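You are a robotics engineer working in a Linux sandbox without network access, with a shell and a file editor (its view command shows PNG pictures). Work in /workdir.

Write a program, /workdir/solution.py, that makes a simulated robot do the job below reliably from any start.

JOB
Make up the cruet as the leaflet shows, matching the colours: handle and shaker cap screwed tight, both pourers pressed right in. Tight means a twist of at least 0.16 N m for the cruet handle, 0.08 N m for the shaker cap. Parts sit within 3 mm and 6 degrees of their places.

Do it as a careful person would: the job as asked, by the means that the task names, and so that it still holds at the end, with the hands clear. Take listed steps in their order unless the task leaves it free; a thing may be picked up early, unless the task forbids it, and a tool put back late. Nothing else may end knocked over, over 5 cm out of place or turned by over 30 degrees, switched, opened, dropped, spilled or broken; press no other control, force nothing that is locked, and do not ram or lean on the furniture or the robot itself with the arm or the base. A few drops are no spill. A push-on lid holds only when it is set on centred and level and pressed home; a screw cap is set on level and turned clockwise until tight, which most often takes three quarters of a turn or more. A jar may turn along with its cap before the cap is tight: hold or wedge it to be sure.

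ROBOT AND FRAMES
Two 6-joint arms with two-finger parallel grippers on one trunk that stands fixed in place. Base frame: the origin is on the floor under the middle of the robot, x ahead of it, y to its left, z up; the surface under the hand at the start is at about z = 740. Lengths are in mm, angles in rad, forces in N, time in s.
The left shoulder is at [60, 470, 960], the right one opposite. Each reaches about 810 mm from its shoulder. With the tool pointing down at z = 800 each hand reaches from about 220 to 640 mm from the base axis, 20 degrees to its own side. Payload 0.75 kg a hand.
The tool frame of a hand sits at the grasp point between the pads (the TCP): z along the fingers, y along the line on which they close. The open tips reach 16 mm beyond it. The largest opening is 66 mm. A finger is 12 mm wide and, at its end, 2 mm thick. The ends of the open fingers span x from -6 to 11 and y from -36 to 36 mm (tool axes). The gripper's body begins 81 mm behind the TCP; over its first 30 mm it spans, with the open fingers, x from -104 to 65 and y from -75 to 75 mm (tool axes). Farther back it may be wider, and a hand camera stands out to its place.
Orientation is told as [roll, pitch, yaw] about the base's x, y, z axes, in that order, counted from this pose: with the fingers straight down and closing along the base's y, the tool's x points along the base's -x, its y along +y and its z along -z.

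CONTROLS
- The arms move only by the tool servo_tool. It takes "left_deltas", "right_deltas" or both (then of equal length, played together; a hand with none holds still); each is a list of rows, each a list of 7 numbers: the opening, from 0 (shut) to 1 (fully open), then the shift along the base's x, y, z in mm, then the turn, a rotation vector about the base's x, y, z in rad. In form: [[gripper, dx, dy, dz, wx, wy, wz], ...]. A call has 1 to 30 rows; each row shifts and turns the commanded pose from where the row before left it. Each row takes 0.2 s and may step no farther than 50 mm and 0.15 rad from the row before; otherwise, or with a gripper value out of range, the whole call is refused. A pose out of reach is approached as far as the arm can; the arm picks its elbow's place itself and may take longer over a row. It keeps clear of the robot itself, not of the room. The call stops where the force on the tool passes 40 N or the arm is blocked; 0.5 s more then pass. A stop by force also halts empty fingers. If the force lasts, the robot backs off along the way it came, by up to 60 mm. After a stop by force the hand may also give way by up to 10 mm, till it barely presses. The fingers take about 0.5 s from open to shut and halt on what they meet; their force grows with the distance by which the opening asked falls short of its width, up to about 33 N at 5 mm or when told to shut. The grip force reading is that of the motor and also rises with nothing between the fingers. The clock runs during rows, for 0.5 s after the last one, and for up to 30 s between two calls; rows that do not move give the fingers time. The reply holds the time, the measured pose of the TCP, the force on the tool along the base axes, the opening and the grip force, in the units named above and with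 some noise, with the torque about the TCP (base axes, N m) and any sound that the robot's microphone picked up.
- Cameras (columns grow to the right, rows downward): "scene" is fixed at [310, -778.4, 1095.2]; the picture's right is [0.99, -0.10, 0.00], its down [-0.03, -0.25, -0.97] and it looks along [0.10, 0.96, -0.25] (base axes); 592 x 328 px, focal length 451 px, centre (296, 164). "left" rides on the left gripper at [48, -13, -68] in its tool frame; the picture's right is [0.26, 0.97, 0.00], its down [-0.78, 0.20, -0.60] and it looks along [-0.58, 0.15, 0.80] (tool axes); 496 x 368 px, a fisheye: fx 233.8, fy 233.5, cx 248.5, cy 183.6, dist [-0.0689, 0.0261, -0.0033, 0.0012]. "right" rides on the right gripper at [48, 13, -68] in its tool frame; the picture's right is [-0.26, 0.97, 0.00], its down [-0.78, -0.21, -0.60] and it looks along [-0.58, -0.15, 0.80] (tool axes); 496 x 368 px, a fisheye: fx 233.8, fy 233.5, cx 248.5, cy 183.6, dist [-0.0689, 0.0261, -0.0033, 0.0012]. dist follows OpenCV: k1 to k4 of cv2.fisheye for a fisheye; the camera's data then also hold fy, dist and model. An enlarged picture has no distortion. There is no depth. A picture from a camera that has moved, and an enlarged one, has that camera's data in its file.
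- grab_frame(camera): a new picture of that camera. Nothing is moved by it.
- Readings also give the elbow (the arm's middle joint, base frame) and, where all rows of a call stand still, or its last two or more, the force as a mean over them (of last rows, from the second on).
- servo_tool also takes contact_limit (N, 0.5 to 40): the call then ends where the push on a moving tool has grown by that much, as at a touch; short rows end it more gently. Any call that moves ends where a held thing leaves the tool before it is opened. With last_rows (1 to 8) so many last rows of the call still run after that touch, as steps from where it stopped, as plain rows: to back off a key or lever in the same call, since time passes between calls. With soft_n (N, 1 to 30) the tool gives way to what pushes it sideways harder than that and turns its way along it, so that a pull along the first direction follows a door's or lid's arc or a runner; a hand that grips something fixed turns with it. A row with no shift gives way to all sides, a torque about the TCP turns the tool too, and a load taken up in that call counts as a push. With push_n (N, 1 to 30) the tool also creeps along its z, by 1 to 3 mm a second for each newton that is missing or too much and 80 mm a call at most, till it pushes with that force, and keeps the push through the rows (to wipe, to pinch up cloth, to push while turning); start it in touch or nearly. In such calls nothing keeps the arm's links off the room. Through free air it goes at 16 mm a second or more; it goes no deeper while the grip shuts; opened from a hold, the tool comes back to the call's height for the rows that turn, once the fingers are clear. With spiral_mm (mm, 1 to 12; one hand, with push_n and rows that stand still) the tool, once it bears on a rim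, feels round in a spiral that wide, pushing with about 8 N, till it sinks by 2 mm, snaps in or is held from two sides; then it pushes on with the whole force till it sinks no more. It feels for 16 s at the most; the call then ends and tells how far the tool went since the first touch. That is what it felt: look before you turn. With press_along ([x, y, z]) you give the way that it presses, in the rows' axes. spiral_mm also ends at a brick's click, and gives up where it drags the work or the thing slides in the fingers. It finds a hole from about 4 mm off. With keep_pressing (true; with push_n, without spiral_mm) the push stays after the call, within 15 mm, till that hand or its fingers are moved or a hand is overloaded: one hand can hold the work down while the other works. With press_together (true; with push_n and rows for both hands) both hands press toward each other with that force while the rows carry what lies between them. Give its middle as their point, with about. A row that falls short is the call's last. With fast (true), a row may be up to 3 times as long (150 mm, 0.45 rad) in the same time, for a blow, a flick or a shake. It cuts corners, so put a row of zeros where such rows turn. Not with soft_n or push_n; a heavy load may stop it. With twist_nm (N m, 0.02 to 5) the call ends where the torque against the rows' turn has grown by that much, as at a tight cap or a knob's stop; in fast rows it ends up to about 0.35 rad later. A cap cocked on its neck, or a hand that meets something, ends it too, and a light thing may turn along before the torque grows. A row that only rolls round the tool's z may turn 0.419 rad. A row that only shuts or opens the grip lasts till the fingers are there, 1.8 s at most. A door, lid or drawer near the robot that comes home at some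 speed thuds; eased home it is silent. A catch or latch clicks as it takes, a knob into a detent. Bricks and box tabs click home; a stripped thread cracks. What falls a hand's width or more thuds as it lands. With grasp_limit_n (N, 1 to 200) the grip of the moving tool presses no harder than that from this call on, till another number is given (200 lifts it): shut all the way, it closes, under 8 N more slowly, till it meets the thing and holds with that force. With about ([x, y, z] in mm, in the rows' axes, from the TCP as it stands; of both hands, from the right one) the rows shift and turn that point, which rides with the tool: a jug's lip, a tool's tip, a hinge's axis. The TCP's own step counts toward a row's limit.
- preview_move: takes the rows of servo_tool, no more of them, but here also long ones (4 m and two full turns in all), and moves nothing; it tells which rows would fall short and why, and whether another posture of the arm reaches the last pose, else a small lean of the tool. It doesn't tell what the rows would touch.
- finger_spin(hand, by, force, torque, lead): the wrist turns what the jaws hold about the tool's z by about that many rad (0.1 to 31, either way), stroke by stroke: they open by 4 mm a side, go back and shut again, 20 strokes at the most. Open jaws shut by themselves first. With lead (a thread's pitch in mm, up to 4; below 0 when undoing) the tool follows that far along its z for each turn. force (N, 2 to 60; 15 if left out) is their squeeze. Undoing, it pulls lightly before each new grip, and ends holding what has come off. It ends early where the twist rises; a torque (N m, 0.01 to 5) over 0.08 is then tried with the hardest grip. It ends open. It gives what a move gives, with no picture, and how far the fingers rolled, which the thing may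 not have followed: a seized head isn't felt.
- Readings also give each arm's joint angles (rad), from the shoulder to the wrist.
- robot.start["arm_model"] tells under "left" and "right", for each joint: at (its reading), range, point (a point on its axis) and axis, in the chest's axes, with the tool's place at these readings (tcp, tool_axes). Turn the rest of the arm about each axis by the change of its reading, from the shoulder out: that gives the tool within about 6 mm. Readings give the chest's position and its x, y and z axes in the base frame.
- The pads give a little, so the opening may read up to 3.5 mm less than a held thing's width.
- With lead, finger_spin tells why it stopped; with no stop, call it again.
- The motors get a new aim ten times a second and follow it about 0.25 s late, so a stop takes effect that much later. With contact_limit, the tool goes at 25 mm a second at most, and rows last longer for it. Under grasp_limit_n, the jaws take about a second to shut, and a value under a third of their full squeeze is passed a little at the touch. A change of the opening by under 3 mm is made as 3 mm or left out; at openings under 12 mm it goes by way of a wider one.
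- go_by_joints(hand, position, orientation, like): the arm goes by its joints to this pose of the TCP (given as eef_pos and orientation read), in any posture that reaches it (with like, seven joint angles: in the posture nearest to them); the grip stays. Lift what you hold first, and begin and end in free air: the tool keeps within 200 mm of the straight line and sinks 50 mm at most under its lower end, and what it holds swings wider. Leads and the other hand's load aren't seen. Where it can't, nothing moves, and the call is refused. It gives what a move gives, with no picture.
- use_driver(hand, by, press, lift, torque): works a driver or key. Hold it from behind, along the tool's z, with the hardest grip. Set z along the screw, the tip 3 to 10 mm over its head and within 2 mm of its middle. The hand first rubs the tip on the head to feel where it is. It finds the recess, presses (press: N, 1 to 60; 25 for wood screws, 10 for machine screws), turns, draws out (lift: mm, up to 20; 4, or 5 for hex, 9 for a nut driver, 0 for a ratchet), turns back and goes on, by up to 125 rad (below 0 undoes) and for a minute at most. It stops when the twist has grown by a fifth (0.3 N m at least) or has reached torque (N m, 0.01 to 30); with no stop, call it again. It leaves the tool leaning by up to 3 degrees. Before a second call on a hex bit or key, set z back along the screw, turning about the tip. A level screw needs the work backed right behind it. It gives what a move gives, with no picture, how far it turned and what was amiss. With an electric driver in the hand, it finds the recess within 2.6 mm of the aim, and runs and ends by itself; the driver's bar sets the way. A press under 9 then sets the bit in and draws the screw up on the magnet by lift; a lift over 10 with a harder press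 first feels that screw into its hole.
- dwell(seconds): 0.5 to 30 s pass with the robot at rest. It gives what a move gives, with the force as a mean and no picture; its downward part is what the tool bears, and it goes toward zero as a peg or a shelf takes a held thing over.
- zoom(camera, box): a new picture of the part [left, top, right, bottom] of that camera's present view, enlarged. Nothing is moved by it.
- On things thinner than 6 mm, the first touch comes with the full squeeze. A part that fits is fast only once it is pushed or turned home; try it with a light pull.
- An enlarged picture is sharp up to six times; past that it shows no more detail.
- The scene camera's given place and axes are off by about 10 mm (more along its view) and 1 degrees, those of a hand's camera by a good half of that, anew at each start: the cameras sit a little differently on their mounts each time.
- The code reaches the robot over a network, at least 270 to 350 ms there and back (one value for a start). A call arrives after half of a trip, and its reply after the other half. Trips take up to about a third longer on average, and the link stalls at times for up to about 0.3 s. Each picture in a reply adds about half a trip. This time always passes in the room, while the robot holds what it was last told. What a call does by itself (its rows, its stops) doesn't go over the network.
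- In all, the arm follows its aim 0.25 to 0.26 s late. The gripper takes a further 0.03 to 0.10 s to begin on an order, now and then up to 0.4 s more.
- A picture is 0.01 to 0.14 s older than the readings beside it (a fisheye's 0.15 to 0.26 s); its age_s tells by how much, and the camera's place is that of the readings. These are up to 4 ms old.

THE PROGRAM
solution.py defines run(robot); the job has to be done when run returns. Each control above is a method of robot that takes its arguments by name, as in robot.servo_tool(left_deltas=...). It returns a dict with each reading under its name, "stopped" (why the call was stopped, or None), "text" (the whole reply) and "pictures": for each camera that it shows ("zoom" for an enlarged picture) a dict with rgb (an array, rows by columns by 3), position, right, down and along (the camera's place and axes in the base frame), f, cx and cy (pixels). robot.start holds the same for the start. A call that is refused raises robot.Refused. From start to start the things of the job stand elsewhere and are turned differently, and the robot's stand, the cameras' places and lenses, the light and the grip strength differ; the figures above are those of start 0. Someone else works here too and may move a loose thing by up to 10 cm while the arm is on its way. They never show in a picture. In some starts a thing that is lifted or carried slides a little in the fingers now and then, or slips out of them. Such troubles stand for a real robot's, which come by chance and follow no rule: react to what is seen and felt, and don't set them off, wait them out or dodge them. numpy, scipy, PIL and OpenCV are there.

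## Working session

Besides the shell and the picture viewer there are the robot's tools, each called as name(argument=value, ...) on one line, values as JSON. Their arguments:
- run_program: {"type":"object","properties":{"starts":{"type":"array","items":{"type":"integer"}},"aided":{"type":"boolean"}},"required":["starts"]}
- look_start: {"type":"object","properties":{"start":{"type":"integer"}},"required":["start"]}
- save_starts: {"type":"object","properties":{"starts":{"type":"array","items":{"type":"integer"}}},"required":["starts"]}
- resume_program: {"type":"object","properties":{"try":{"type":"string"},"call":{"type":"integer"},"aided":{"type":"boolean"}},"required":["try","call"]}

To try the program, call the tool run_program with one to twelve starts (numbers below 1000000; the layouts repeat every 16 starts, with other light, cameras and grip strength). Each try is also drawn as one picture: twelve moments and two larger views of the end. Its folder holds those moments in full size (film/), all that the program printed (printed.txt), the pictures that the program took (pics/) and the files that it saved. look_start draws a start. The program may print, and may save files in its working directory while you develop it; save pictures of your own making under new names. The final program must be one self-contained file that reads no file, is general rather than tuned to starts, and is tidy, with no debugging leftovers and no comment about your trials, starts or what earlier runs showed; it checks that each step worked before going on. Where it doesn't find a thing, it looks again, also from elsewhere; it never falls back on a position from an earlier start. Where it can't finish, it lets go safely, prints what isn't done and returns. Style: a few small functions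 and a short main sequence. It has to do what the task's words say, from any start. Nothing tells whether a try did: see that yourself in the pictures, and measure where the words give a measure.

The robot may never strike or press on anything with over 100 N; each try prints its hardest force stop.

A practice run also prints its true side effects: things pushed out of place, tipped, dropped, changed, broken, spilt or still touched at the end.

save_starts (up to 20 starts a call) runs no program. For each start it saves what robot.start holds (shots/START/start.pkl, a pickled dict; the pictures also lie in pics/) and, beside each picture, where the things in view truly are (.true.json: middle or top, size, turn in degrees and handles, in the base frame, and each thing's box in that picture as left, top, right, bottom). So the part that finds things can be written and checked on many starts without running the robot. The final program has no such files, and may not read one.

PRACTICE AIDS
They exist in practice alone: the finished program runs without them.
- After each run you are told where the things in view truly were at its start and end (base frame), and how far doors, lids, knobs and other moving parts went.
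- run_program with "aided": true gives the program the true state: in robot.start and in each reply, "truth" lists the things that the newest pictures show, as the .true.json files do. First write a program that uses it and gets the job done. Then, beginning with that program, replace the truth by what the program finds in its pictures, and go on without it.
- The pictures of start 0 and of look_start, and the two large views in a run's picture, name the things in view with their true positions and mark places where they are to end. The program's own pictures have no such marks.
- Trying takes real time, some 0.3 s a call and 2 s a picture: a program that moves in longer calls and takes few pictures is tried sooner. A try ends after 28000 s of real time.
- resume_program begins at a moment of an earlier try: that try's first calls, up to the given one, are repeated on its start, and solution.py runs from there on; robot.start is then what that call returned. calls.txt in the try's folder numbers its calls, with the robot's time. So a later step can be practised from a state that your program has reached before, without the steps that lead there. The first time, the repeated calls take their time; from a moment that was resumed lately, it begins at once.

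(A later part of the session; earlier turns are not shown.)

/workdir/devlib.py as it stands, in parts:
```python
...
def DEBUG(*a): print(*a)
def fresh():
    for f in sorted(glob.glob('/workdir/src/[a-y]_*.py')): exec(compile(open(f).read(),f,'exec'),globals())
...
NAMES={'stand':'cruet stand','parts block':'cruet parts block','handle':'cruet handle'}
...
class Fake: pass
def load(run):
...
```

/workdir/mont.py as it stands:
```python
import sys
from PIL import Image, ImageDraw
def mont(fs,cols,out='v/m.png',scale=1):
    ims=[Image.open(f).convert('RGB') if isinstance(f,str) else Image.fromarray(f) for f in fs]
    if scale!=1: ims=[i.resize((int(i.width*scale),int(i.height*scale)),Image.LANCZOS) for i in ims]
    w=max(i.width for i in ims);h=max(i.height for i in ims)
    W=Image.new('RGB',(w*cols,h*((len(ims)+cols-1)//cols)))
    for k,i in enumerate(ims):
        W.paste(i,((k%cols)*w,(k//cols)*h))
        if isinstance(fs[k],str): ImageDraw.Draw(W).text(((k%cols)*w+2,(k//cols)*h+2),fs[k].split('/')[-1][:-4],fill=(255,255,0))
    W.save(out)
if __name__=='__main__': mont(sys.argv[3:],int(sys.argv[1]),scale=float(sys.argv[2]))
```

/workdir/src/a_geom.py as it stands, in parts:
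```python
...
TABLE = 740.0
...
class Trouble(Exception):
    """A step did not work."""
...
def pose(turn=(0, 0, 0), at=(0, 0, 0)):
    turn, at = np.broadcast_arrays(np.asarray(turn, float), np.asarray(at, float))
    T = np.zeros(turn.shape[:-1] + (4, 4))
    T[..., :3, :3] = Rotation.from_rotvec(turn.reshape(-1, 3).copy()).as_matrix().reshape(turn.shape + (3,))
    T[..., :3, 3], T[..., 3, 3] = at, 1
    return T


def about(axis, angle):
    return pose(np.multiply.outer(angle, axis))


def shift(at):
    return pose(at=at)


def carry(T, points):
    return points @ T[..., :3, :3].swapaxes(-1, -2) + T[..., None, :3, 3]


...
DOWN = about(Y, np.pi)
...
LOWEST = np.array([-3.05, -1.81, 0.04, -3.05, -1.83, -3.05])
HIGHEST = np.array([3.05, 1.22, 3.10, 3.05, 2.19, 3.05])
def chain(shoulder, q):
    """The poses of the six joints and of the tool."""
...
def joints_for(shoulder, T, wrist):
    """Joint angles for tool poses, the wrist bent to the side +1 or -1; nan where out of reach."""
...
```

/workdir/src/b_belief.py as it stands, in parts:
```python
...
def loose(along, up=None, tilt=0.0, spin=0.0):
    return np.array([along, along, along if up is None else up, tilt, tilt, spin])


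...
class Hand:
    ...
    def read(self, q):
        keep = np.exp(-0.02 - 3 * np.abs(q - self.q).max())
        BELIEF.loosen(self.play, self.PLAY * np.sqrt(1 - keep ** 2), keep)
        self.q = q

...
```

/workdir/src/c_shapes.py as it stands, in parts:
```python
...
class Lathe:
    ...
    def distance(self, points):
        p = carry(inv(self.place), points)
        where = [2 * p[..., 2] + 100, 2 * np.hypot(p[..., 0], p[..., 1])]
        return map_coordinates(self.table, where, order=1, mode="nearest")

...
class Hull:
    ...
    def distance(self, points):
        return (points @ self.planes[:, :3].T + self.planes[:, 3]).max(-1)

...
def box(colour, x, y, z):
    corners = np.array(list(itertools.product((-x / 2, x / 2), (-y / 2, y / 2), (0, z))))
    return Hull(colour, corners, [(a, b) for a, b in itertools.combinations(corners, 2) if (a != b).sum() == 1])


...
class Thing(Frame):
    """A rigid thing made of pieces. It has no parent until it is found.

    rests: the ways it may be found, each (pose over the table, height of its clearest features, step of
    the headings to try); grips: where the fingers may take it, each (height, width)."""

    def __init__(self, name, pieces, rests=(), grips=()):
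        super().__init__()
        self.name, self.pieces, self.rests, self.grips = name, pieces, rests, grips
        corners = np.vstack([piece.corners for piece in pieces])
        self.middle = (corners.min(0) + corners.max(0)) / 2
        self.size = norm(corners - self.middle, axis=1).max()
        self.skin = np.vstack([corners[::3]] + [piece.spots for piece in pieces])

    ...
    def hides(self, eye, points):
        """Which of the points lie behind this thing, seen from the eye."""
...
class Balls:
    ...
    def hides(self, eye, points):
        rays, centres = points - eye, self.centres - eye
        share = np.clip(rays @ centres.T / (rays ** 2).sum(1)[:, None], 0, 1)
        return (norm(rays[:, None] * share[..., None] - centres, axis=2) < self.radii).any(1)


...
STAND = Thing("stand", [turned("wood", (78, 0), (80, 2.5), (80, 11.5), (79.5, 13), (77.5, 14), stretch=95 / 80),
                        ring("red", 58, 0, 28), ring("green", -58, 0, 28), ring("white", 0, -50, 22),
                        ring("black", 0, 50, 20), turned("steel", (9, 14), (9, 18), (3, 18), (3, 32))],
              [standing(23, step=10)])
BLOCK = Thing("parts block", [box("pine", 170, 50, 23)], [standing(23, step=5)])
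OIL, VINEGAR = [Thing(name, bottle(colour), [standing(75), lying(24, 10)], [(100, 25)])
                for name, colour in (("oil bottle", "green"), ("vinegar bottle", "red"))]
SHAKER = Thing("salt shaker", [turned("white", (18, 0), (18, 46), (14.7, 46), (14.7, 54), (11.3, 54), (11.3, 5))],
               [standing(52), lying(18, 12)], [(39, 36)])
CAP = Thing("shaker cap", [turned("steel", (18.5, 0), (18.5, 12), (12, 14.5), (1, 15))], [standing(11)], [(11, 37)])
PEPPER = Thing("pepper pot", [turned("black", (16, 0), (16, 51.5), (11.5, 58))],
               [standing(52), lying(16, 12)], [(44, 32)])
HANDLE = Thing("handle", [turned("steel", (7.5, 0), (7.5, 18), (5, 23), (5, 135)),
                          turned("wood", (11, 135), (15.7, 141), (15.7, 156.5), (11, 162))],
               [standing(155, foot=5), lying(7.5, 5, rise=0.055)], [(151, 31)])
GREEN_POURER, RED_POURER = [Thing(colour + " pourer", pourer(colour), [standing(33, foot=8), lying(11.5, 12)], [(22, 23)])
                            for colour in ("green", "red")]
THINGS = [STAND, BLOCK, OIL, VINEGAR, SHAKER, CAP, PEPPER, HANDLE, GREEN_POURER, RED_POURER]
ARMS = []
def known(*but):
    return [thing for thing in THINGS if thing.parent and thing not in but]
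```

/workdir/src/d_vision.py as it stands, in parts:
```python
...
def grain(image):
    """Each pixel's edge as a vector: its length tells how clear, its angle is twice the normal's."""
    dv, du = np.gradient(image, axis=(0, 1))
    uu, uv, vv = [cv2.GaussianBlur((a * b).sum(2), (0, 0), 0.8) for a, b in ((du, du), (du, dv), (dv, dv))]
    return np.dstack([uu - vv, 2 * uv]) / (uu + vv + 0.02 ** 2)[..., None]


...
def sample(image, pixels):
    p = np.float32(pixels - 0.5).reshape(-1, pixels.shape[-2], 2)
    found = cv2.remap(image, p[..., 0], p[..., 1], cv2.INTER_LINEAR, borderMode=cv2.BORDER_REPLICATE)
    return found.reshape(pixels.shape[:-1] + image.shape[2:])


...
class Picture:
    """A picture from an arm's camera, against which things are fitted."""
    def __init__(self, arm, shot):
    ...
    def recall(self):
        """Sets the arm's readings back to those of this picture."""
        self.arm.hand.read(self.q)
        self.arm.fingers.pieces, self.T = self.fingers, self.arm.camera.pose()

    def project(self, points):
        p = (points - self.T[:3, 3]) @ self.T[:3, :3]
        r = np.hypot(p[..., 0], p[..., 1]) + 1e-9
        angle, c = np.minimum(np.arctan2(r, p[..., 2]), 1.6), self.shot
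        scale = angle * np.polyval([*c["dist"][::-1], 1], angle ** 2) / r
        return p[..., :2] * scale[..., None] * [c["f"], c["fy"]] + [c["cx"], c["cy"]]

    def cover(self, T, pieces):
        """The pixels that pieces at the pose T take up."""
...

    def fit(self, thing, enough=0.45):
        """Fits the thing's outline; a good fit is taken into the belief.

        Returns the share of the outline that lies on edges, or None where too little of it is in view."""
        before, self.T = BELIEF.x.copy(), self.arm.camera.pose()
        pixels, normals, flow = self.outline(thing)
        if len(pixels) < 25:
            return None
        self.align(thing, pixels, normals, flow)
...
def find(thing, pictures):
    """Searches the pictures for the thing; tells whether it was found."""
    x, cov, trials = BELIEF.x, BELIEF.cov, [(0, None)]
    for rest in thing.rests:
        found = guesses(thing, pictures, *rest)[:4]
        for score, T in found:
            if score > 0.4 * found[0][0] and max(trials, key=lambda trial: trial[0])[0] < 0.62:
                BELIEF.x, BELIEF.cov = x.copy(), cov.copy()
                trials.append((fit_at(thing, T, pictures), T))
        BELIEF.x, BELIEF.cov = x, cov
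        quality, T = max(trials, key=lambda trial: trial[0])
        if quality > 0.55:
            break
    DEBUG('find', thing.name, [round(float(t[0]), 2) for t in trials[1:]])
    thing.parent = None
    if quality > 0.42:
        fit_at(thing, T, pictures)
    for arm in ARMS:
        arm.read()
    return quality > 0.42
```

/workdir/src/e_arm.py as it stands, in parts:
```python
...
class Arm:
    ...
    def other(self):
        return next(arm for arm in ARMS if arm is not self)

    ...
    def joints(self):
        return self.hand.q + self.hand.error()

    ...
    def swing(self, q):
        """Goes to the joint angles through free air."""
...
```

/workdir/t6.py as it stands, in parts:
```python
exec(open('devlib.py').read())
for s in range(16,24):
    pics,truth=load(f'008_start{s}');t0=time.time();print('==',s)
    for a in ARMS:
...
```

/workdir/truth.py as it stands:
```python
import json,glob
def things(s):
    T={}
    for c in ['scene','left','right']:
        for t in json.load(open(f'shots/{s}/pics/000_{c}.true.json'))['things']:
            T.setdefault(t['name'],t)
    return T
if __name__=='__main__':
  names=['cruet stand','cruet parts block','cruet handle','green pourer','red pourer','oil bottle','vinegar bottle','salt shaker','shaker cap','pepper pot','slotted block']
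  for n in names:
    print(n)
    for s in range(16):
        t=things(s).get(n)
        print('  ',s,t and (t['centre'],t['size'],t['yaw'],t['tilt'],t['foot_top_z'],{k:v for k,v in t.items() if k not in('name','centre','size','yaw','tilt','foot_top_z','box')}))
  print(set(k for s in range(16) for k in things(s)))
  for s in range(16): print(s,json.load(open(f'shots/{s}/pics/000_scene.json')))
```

```bash
cd /workdir; sed -i 's/quality > 0.42/quality > 0.36/g; s/enough=0.45/enough=0.4/' src/d_vision.py; cat > src/f_plan.py <<'E'

# ---------------------------------------------------------------- planning

SPINS = about(Z, np.radians(np.arange(0, 360, 10)))
TILTS = np.radians(np.arange(-110, 111, 5))
WRISTS = (1, -1)


def room(points):
    """The distance to the robot's own platform and to the leaflet, which leans back behind the parts."""
    x, z = points[..., 0], points[..., 2]
    return np.minimum(np.hypot((x - 195).clip(0), (z - 835).clip(0)), 0.82 * (FLOOR.rear - x) + 0.57 * (z - TABLE))


def clearance(arm, q, gap=None, ignore=(), loaded=False):
    """How far the arm at the joint angles stays from the table, and from all else."""
    balls, held = arm.balls(q, gap), arm.held()
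    points, radii = balls.centres, balls.radii
    if loaded and held:
        skin = carry(chain(arm.hand.shoulder, q)[-1] @ inv(arm.hand.pose()) @ held.pose(), held.skin)
        points, radii = np.concatenate([points, skin], -2), np.r_[radii, np.zeros(len(held.skin))]
    distances = [room(points)] + [o.distance(points) for o in known(held, *ignore) + [arm.other().balls()]]
    return (points[..., 2] - FLOOR.pose()[2, 3] - radii).min(-1), (np.min(distances, 0) - radii).min(-1)


def merit(arm, poses, wrist, gap=None, ignore=(), wanted=8):
    """Rates runs of tool poses: 1 with ample reach and room, under 0 where they can't be done."""
    q = arm.joints_for(poses, wrist)
    margins = [q - LOWEST, HIGHEST - q, q[..., 2:3] - 0.5, np.abs(q[..., 4:5]) - 0.2]
    score = np.nan_to_num(np.concatenate(margins, -1) / 0.25, nan=-1).min((-2, -1)).clip(-1, 1)
    score[(np.abs(np.diff(q, axis=-2)) > 1.5).any((-2, -1))] = -1
    for k in range(poses.shape[-3]):
        fine = score > 0
        if fine.any():
            table, rest = clearance(arm, q[fine, k], gap, ignore)
            score[fine] = np.min([score[fine], (table - 0.5) / 3, (rest - 1.5) / wanted], 0)
    return score


def with_approach(tools, rise=45):
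    """Each tool pose with those that lead to it: backwards along the fingers, and straight up."""
    tools = tools[..., None, :, :]
    return np.concatenate([tools, tools @ shift(np.outer([-20, -45], Z)), shift([rise * Z]) @ tools], -3)


def grasps(thing):
    """The tool's poses on the thing, for each tilt from its axis."""
    return shift(thing.grip_height * Z) @ about(Y, TILTS) @ DOWN @ shift(-GRIP_POINT)


def rate_grasps(arm, thing, T, ignore=()):
    """For the thing at the pose T: the merit of each wrist side, tilt and spin."""
    poses = with_approach(T @ SPINS @ grasps(thing)[:, None])
    return np.array([merit(arm, poses, wrist, thing.width + 14, ignore) for wrist in WRISTS])


def choose_grasp(thing, goal):
    """The best arm, wrist side and tool pose on the thing to bring it to the goal; None if there is none."""
    options = []
    for arm in ARMS:
        here, there = rate_grasps(arm, thing, thing.pose()), rate_grasps(arm, thing, goal, [thing]).max((0, 2))
        worst = np.minimum(here, there[:, None])
        score = np.where(worst > 0, worst + 0.1 * (here + there[:, None]) - 0.6 * np.abs(TILTS)[:, None], -9)
        wrist, tilt, spin = np.unravel_index(score.argmax(), score.shape)
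        DEBUG('  grasp', arm.name, round(score.max(), 2), WRISTS[wrist], np.degrees(TILTS[tilt]).round(), spin * 10, here[wrist, tilt, spin].round(2), there[tilt].round(2))
        options.append((score.max(), arm, WRISTS[wrist], SPINS[spin] @ grasps(thing)[tilt]))
    best = max(options, key=lambda option: option[0])
    return best[1:] if best[0] > -9 else None


def routes(arm, goal):
    """Ways to the goal's joint angles, by way of raised poses, the clearest and shortest first."""
    def raised(q):
        T = chain(arm.hand.shoulder, q)[-1]
        inward = (arm.hand.shoulder - T[:3, 3]) * [1, 1, 0]
        lifts = [shift(up * Z + back * inward / norm(inward)) for up, back in
                 ((50, 0), (50, 50), (110, 0), (110, 60), (180, 40), (180, 120), (250, 140))]
        return [q] + [p for p in arm.joints_for(np.array(lifts) @ T, np.sign(q[4])) if np.abs(p - q).max() < 2]

    start, share = arm.joints(), np.linspace(0, 1, 20)[:, None]
    firsts, lasts = raised(start) + [PARK * arm.signs], raised(goal)
    ends = chain(arm.hand.shoulder, np.array([start, goal]))[-1][:, :3, 3]
    at_ends = np.minimum(*clearance(arm, np.array([start, goal]), loaded=True))

    def cost(a, b):
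        q = a + share * (b - a)
        tips = chain(arm.hand.shoulder, q)[-1][:, :3, 3]
        needed = (at_ends - 1 + 0.2 * norm(tips[:, None] - ends, axis=2)).min(1).clip(None, 30)
        short = (needed - np.minimum(*clearance(arm, q, loaded=True))).max()
        return 1000 * max(short, 0) + norm(np.diff(tips, axis=0), axis=1).sum() + 60 * np.abs(b - a).max() + 40

    if cost(start, goal) < 1000:
        return [[goal]]
    ups, downs = [[cost(q, p) * (p is not q) for p in ps] for q, ps in ((start, firsts), (goal, lasts))]
    ways = [(up + cost(a, b) + down, [p for p in (a, b) if p is not start and p is not goal] + [goal])
            for a, up in zip(firsts, ups) for b, down in zip(lasts, downs) if up + down < 12000]
    DEBUG('  routes', sorted(round(w[0]) for w in ways)[:3])
    return [way for total, way in sorted(ways, key=lambda way: way[0]) if total < 12000]


PARK = np.array([0.45, -0.45, 2.05, 0, 1.55, 0])


def travel(arm, goal):
    for way in routes(arm, goal)[:4]:
        try:
            if any(arm.swing(q) for q in way):
                raise Trouble("the arm met something")
            return
        except arm.robot.Refused as refusal:
            DEBUG('refused', refusal)
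            continue
    raise Trouble("no free way for the arm")


def park(arm):
    if np.abs(arm.joints() - PARK * arm.signs).max() > 0.1:
        travel(arm, PARK * arm.signs)


def viewpoints(arm, points, ignore=()):
    """Joint angles from which the arm's camera sees the points, the best first."""
    target, camera = points.mean(0), arm.mount[:3, 3]
    grid = np.array(list(itertools.product(np.radians(np.arange(0, 360, 20)), np.radians([0, 15, 30, 45]), (160, 210, 270))))
    turn = about(Z, grid[:, 0]) @ about(Y, -grid[:, 1]) @ DOWN
    poses = shift(target) @ turn @ shift(-camera - np.outer(grid[:, 2], [-0.31, 0, 0.95]))
    found = []
    for wrist in WRISTS:
        score = merit(arm, poses[:, None], wrist, wanted=35)
        for k in np.flatnonzero(score > 0.5):
            eye = carry(poses[k], camera[None])[0]
            hidden = np.any([o.hides(eye, points) for o in known(*ignore) + [arm.other().balls()]], 0)
            q = arm.joints_for(poses[k], wrist)
            found.append((0.5 * score[k] - 2 * hidden.mean() - grid[k, 2] / 300 + 0.3 * grid[k, 1]
                          - 0.05 * np.abs(q - arm.joints()).max(), q))
    return [q for _, q in sorted(found, key=lambda view: -view[0])]
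E
python3 - <<'E'
s=open('src/c_shapes.py').read()
s=s.replace("grips: where the fingers may take it, each (height, width).","grip: the height and width at which the fingers take it.")
s=s.replace("def __init__(self, name, pieces, rests=(), grips=()):","def __init__(self, name, pieces, rests=(), grip=(0, 0)):")
s=s.replace("self.name, self.pieces, self.rests, self.grips = name, pieces, rests, grips","self.name, self.pieces, self.rests, (self.grip_height, self.width) = name, pieces, rests, grip")
for g in('(100, 25)','(39, 36)','(11, 37)','(44, 32)','(151, 31)','(22, 23)'): s=s.replace('['+g+']',g)
s+='''

# where each part belongs: on what, where on it, and how far it sinks in
SEATS = {HANDLE: (STAND, (0, 0, 18), 14), PEPPER: (STAND, (0, 50, 14), 18), OIL: (STAND, (-58, 0, 14), 18),
         VINEGAR: (STAND, (58, 0, 14), 18), GREEN_POURER: (OIL, (0, 0, 91), 15), RED_POURER: (VINEGAR, (0, 0, 91), 15),
         SHAKER: (STAND, (0, -50, 14), 18), CAP: (SHAKER, (0, 0, 43), 11)}


def seat(thing):
    base, at, _ = SEATS[thing]
    return base.pose() @ shift(at)
'''
open('src/c_shapes.py','w').write(s)
E
cat >> devlib.py <<'E'
from truth import things as true_things
def layout(s,rng=None):
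    fresh();r=Fake();r.start=pickle.load(open(f'/workdir/shots/{s}/start.pkl','rb'))
    ARMS[:]=[Arm(r,'left',1),Arm(r,'right',-1)];T=true_things(s)
    for a in ARMS: a.hand.read(PARK*a.signs)
    for t in THINGS:
        d=T[NAMES.get(t.name,t.name)];c=np.array(d['centre'],float);yaw=np.radians(d['yaw'])
        if d['tilt']==0: P=shift([c[0],c[1],d['foot_top_z'][0]])@about(Z,yaw)
        elif t is HANDLE: P=shift([c[0],c[1],740])@about(Z,np.radians(93 if s==4 else 86))@shift(-81*X)@t.rests[1][0]
        else: P=shift([c[0],c[1],740])@about(Z,yaw-np.pi/2)@shift(-31*X)@t.rests[1][0]
        t.put(FLOOR,P,loose(1))
    FLOOR.rear=max(carry(t.pose(),t.skin)[:,0].max() for t in THINGS)+15
    return T
E
cat > t9.py <<'E'
exec(open('devlib.py').read())
for s in range(16):
    T=layout(s);DEBUG=lambda *a:None;out=[];t0=time.time()
    b=T.get('slotted block');bar=None
    if b: bar=Thing('b',[box('steel',112,98,63)]);bar.put(FLOOR,shift([*b['centre'][:2],740]),loose(0))
    for t in SEATS:
        r=choose_grasp(t,seat(t))
        if r is None: out.append(t.name[:4]+' NONE')
        else:
            arm,w,G=r;q=arm.joints_for(t.pose()@G,w);B=arm.balls(q,t.width+14)
            sc=merit(arm,with_approach((t.pose()@G)[None]),w,t.width+14)[0]
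            al=np.degrees(np.arctan2(G[2,0],-G[2,2]))
            th=merit(arm,with_approach(seat(t)@SPINS@G),1,t.width+14,[t]).max(),merit(arm,with_approach(seat(t)@SPINS@G),-1,t.width+14,[t]).max()
            d=(bar.distance(B.centres)-B.radii).min() if bar else 99
            out.append('%s %s%+d %.1f/%.1f%s'%(t.name[:4],arm.name[0],round(al),sc,max(th),' BURN%d'%d if d<15 else ''))
        t.put(SEATS[t][0],seat(t),loose(0))
    print(s,' | '.join(out),round(time.time()-t0))
E
python3 t9.py
```

```text
0 hand l-40 0.7/1.0 | pepp r+50 0.7/0.7 BURN-2 | oil  l+0 0.7/1.0 | vine r-10 0.7/1.0 | gree l+55 0.4/0.6 | red  r-105 0.2/0.7 | salt l+15 0.7/0.8 | shak l-10 0.7/0.7 10
1 hand l-20 0.7/1.0 | pepp r+35 0.7/0.9 BURN8 | oil  l+0 0.7/1.0 | vine r-5 0.7/1.0 | gree l+65 0.7/0.6 | red  l+50 0.1/0.6 | salt l+15 0.7/0.8 | shak l-10 0.7/0.7 11
2 hand l+25 0.7/1.0 | pepp r+20 0.7/0.8 | oil  l+0 0.7/1.0 | vine r+0 0.7/1.0 | gree l-90 0.5/0.7 | red  r+40 0.7/0.6 | salt l+15 0.7/0.8 | shak l-10 0.7/0.7 10
3 hand l-15 0.7/1.0 | pepp r-30 0.7/0.9 | oil  l+0 0.7/1.0 | vine r+0 0.7/1.0 | gree NONE | red  r-95 0.3/0.7 | salt l+15 0.7/0.8 | shak l-10 0.7/0.7 11
4 hand l-75 0.7/1.0 | pepp r-50 0.7/0.9 | oil  l+0 0.7/1.0 | vine r+5 0.7/1.0 | gree l+40 0.7/0.6 | red  NONE | salt l+15 0.7/0.8 | shak l-10 0.7/0.7 10
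5 hand l+20 0.7/1.0 | pepp r-50 0.7/0.9 | oil  l+0 0.7/1.0 | vine r-10 0.7/1.0 | gree NONE | red  r+50 0.7/0.6 | salt l+15 0.7/0.8 | shak l-10 0.7/0.7 10
6 hand l+30 0.7/1.0 | pepp l-30 0.7/0.7 | oil  l+0 0.7/1.0 | vine r+15 0.7/0.9 | gree l-55 0.7/0.6 | red  NONE | salt l+15 0.7/0.8 | shak l-10 0.7/0.7 10
7 hand l-20 0.7/1.0 | pepp l+35 0.7/1.0 | oil  l+0 0.7/1.0 | vine r+0 0.7/1.0 | gree NONE | red  r-95 0.7/0.7 | salt l+15 0.7/0.8 | shak l-10 0.7/0.7 11
8 hand l-40 0.7/1.0 | pepp l-40 0.7/0.7 | oil  l+0 0.7/1.0 | vine r+5 0.7/0.8 | gree NONE | red  NONE | salt l+15 0.7/0.8 | shak l-10 0.7/0.7 10
9 hand r+35 0.7/1.0 | pepp r-20 0.7/0.8 | oil  l+0 0.7/1.0 | vine r+0 0.7/1.0 | gree l-90 0.5/0.7 | red  r-75 0.7/0.7 | salt l+15 0.7/0.8 | shak l-10 0.7/0.7 10
10 hand l+25 0.7/1.0 | pepp l-45 0.7/1.0 | oil  l+0 0.7/1.0 | vine r+5 0.7/1.0 | gree NONE | red  r+45 0.2/0.6 BURN1 | salt l+15 0.7/0.8 | shak l-10 0.7/0.7 9
11 hand l+30 0.7/1.0 | pepp l+15 0.7/1.0 | oil  l+0 0.7/1.0 | vine r+5 0.7/0.8 | gree NONE | red  r+50 0.4/0.6 BURN-19 | salt l+15 0.7/0.8 | shak l-10 0.7/0.7 10
12 hand r+30 0.7/1.0 | pepp l+35 0.7/1.0 | oil  l-10 0.7/1.0 | vine r+10 0.7/0.7 | gree l-105 0.7/0.5 | red  r+65 0.6/0.6 | salt NONE | shak r-40 0.2/0.8 10
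13 hand l-10 0.7/1.0 | pepp l+20 0.7/1.0 | oil  l+0 0.7/1.0 | vine r+15 0.7/1.0 | gree l-80 0.7/0.7 | red  NONE | salt l+15 0.7/0.8 | shak l-10 0.7/0.7 10
14 hand l+60 0.3/1.0 | pepp l+15 0.7/1.0 | oil  l+0 0.7/1.0 | vine r+15 0.7/1.0 | gree NONE | red  r+40 0.4/0.6 | salt l+15 0.7/0.8 | shak l-10 0.7/0.7 10
15 hand l-40 0.7/1.0 | pepp r-60 0.7/0.8 | oil  l-10 0.7/1.0 | vine r+5 0.7/0.8 | gree l-65 0.7/0.6 | red  NONE | salt l+15 0.7/0.8 | shak l-10 0.7/0.7 9
```

```bash
cd /workdir; cat > t10.py <<'E'
exec(open('devlib.py').read())
ims=[]
for s in (16,17,21,22):
    pics,truth=load(f'008_start{s}');DEBUG=lambda *a:None
    for a in ARMS:
        P=[p for p in pics if p.arm is a]
        Picture(a,dict(P[0].shot,rgb=np.mean([p.shot['rgb'] for p in P],0))).fit(a.fingers)
    assert any(find(STAND,[p]) for p in pics)
    for p in pics: p.recall();p.fit(STAND)
    for t in THINGS[1:]: find(t,pics)
    tot=0;cnt=0;rgb=0;c2=0
    for p in pics:
        p.recall();pts=PLAN+755*Z;u=p.project(pts)
        free=p.free*np.prod([1-p.cover(t.pose(),t.pieces) for t in known()],0)
        w=sample(free,u)*(300/norm(pts-p.T[:3,3],axis=2)).clip(0,1)**3
        busy=cv2.dilate(norm(grain(p.tint*.4),axis=2),np.ones((7,7)))
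        tot=tot+w*sample(busy,u);cnt=cnt+w;rgb=rgb+w[...,None]*sample(p.shot['rgb'],u)
    b=tot/(cnt+.3);f=lambda m:np.ascontiguousarray(np.uint8(m).swapaxes(0,1)[::-1,::-1])
    ims+=[f(rgb/(cnt[...,None]+.01)),f(np.dstack([b*255]*3)),f(np.dstack([(cv2.GaussianBlur(b,(0,0),4)>.4)*255]*3))]
mont(ims,3)
E
python3 t10.py
```

```text
(no output)
```

View /workdir/v/m.png

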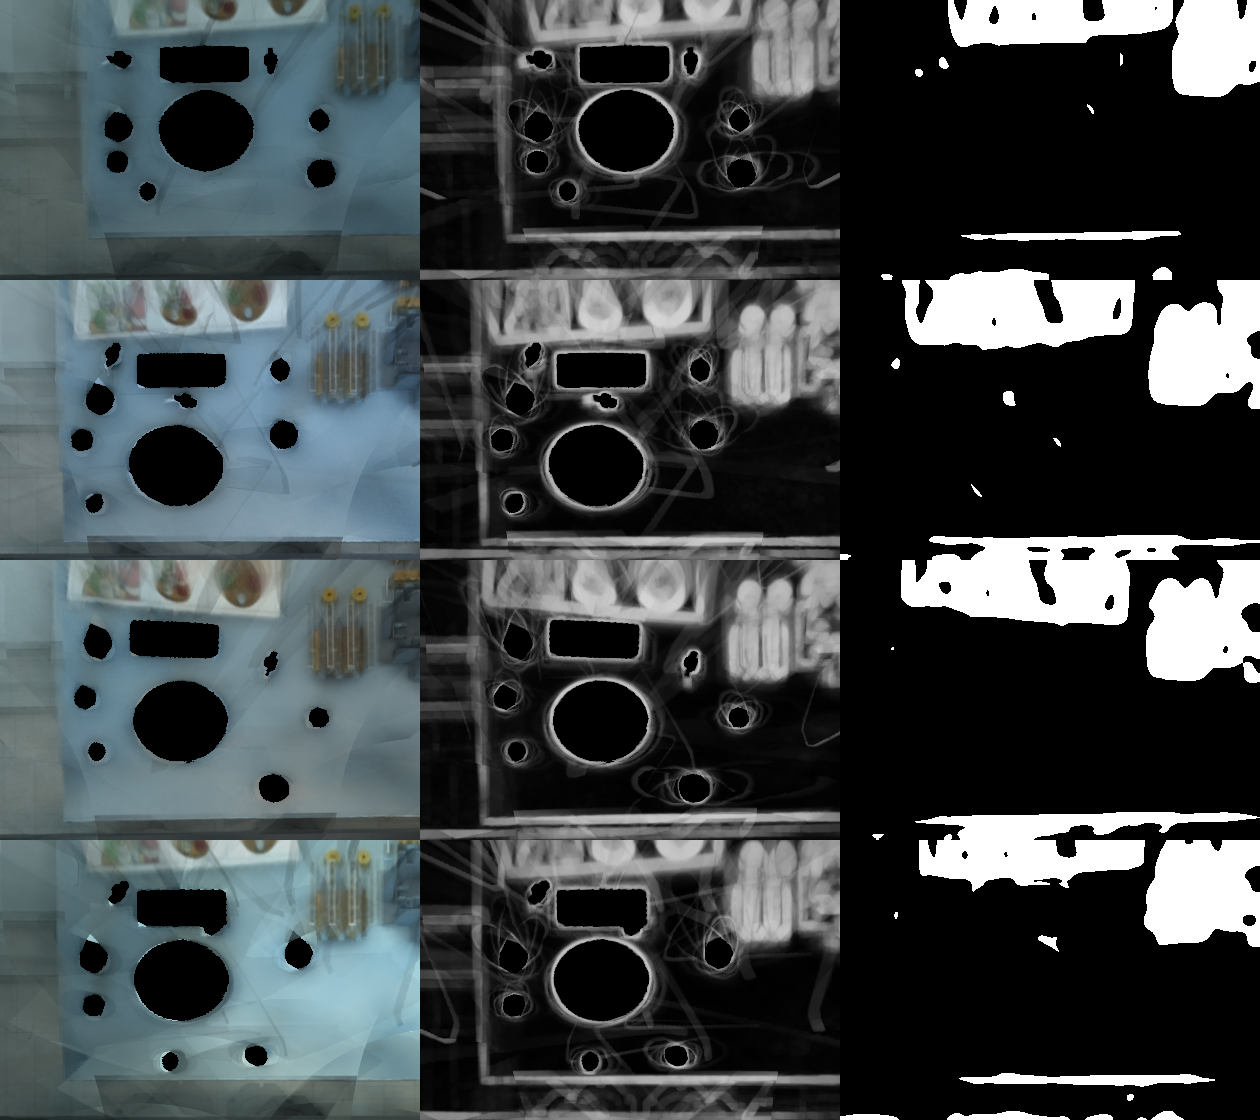

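```bash
cd /workdir; ls; wc -l src/*; cat src/a_geom.py src/b_belief.py
```

```text
an1.py
an10.py
an2.py
an3.py
an4.py
an5.py
an6.py
an7.py
an8.py
an9.py
cal.pkl
dev0.py
devlib.py
kin.py
meas.py
mont.py
pics
runs
shots
solution.py
src
start0
t1.py
t10.py
t2.py
t3.py
t4.py
t5.py
t6.py
t7.pkl
t7.py
t8.py
t9.py
truth.py
v
   91 src/a_geom.py
  105 src/b_belief.py
  214 src/c_shapes.py
  299 src/d_vision.py
  129 src/e_arm.py
  136 src/f_plan.py
  974 total
"""Makes up the cruet in the leaflet's order.

The hand cameras find the parts by colour and outline. One filter keeps the parts' poses together with
the arms' and cameras' errors, so every picture also calibrates the robot. Lengths are in mm.
"""
import itertools

import cv2
import numpy as np
from numpy.linalg import inv, norm
from scipy.ndimage import distance_transform_edt, map_coordinates
from scipy.spatial import ConvexHull
from scipy.spatial.distance import cdist
from scipy.spatial.transform import Rotation

X, Y, Z = np.eye(3)
TABLE = 740.0
RANDOM = np.random.default_rng(0)


class Trouble(Exception):
    """A step did not work."""


# ---------------------------------------------------------------- poses (4x4, alone or in stacks)

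def pose(turn=(0, 0, 0), at=(0, 0, 0)):
    turn, at = np.broadcast_arrays(np.asarray(turn, float), np.asarray(at, float))
    T = np.zeros(turn.shape[:-1] + (4, 4))
    T[..., :3, :3] = Rotation.from_rotvec(turn.reshape(-1, 3).copy()).as_matrix().reshape(turn.shape + (3,))
    T[..., :3, 3], T[..., 3, 3] = at, 1
    return T


def about(axis, angle):
    return pose(np.multiply.outer(angle, axis))


def shift(at):
    return pose(at=at)


def carry(T, points):
    return points @ T[..., :3, :3].swapaxes(-1, -2) + T[..., None, :3, 3]


def difference(A, B):
    """The shift and the turn that lead from pose A to pose B."""
    return np.r_[B[:3, 3] - A[:3, 3], Rotation.from_matrix(B[:3, :3] @ A[:3, :3].T).as_rotvec()]


def twists(T):
    """Small shifts and turns in the axes of T, as twists about the base's origin."""
    R = T[:3, :3]
    return np.block([[R, np.cross(T[:3, 3], R.T).T], [0 * R, R]])


DOWN = about(Y, np.pi)

# ---------------------------------------------------------------- the arm's geometry

AXES = np.array([Z, Y, Y, Z, Y, Z])
LINKS = shift([[0, 0, 0], [59.55, 0, 300], [0, 0, 300], [0, 0, 0], [0, 0, 0], [0, 0, 199.8]])
LOWEST = np.array([-3.05, -1.81, 0.04, -3.05, -1.83, -3.05])
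HIGHEST = np.array([3.05, 1.22, 3.10, 3.05, 2.19, 3.05])


def chain(shoulder, q):
    """The poses of the six joints and of the tool."""
    T, frames = shift(shoulder), []
    for i in range(6):
        frames.append(T @ about(AXES[i], q[..., i]))
        T = frames[-1] @ LINKS[i]
    return frames + [T]


def joints_for(shoulder, T, wrist):
    """Joint angles for tool poses, the wrist bent to the side +1 or -1; nan where out of reach."""
    w = T[..., :3, 3] - 199.8 * T[..., :3, 2] - shoulder
    upper, fore, crook = np.hypot(59.55, 300), 300, np.arctan2(59.55, 300)
    cosine = ((w ** 2).sum(-1) - upper ** 2 - fore ** 2) / (2 * upper * fore)
    bend = np.arccos(np.clip(cosine, -1, 1))
    heading = np.arctan2(w[..., 1], w[..., 0])
    lean = (np.arctan2(norm(w[..., :2], axis=-1), w[..., 2])
            - np.arctan2(fore * np.sin(bend), upper + fore * np.cos(bend)))
    M = about(Y, -lean - bend) @ about(Z, -heading) @ T
    q = np.stack([heading, lean - crook, bend + crook,
                  np.arctan2(wrist * M[..., 1, 2], wrist * M[..., 0, 2]),
                  wrist * np.arccos(np.clip(M[..., 2, 2], -1, 1)),
                  np.arctan2(wrist * M[..., 2, 1], -wrist * M[..., 2, 0])], -1)
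    return np.where((np.abs(cosine) < 1)[..., None], q, np.nan)

# ---------------------------------------------------------------- what is known, and how well

class Belief:
    """All uncertain numbers and their covariance."""

    def __init__(self):
        self.x, self.cov = np.zeros(0), np.zeros((0, 0))

    def add(self, spread):
        part = slice(len(self.x), len(self.x) + 6)
        self.x, self.cov = np.pad(self.x, (0, 6)), np.pad(self.cov, (0, 6))
        self.loosen(part, spread)
        return part

    def loosen(self, part, spread, keep=1.0):
        self.x[part] *= keep
        self.cov[part] *= keep
        self.cov[:, part] *= keep
        self.cov[part, part] += np.diag(np.square(spread))

    def learn(self, H, miss, spread):
        gain = self.cov @ H.T @ inv(H @ self.cov @ H.T + np.diag(np.square(spread)))
        self.x, self.cov = self.x + gain @ miss, self.cov - gain @ H @ self.cov


BELIEF = Belief()


def loose(along, up=None, tilt=0.0, spin=0.0):
    return np.array([along, along, along if up is None else up, tilt, tilt, spin])


class Frame:
    """A pose on a parent frame, uncertain in the parent's axes."""

    def __init__(self, parent=None, local=np.eye(4), spread=loose(0)):
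        self.parent, self.local, self.part = parent, local, BELIEF.add(spread)

    def base(self):
        return self.parent.pose() if self.parent else np.eye(4)

    def pose(self):
        x, at = BELIEF.x[self.part], self.local[:3, 3]
        return self.base() @ pose(x[3:], at + x[:3]) @ shift(-at) @ self.local

    def pivot(self):
        return twists(self.base() @ shift(self.local[:3, 3] + BELIEF.x[self.part][:3]))

    def sway(self):
        """How the pose moves with each number of the belief."""
        J = self.parent.sway() if self.parent else np.zeros((6, len(BELIEF.x)))
        J[:, self.part] += self.pivot()
        return J

    def put(self, parent, T, spread):
        """Begins anew at the pose T."""
        self.parent, self.local = parent, inv(parent.pose()) @ T
        BELIEF.loosen(self.part, spread, keep=0)

    def attach(self, parent, spread):
        """Rides on another parent from now on."""
        T, J = self.pose(), self.sway() - parent.sway()
        self.parent, self.local = parent, inv(parent.pose()) @ T
        BELIEF.x[self.part] = 0
        G = np.eye(len(BELIEF.x))
        G[self.part] = inv(self.pivot()) @ J
        BELIEF.cov = G @ BELIEF.cov @ G.T
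        BELIEF.loosen(self.part, spread)


FLOOR = Frame(None, shift(TABLE * Z), loose(0, 3))


class Hand:
    """The tool's frame: the joint readings with their fixed errors and their changing play."""
    PLAY = np.array([2, 2, 2.5, 3, 3, 3]) / 1000

    def __init__(self, shoulder):
        self.shoulder, self.q = shoulder, np.zeros(6)
        self.offset, self.play = BELIEF.add([0.03] * 6), BELIEF.add(self.PLAY)

    def read(self, q):
        keep = np.exp(-0.02 - 3 * np.abs(q - self.q).max())
        BELIEF.loosen(self.play, self.PLAY * np.sqrt(1 - keep ** 2), keep)
        self.q = q

    def error(self):
        return BELIEF.x[self.offset] + BELIEF.x[self.play]

    def pose(self):
        return chain(self.shoulder, self.q + self.error())[-1]

    def screws(self):
        frames = chain(self.shoulder, self.q + self.error())
        return np.transpose([twists(T)[:, 3:] @ axis for T, axis in zip(frames, AXES)])

    def jacobian(self):
        """The TCP's shift and turn for each joint."""
        return twists(shift(-self.pose()[:3, 3])) @ self.screws()

    def sway(self):
        J = np.zeros((6, len(BELIEF.x)))
        J[:, self.offset] = J[:, self.play] = self.screws()
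        return J
```

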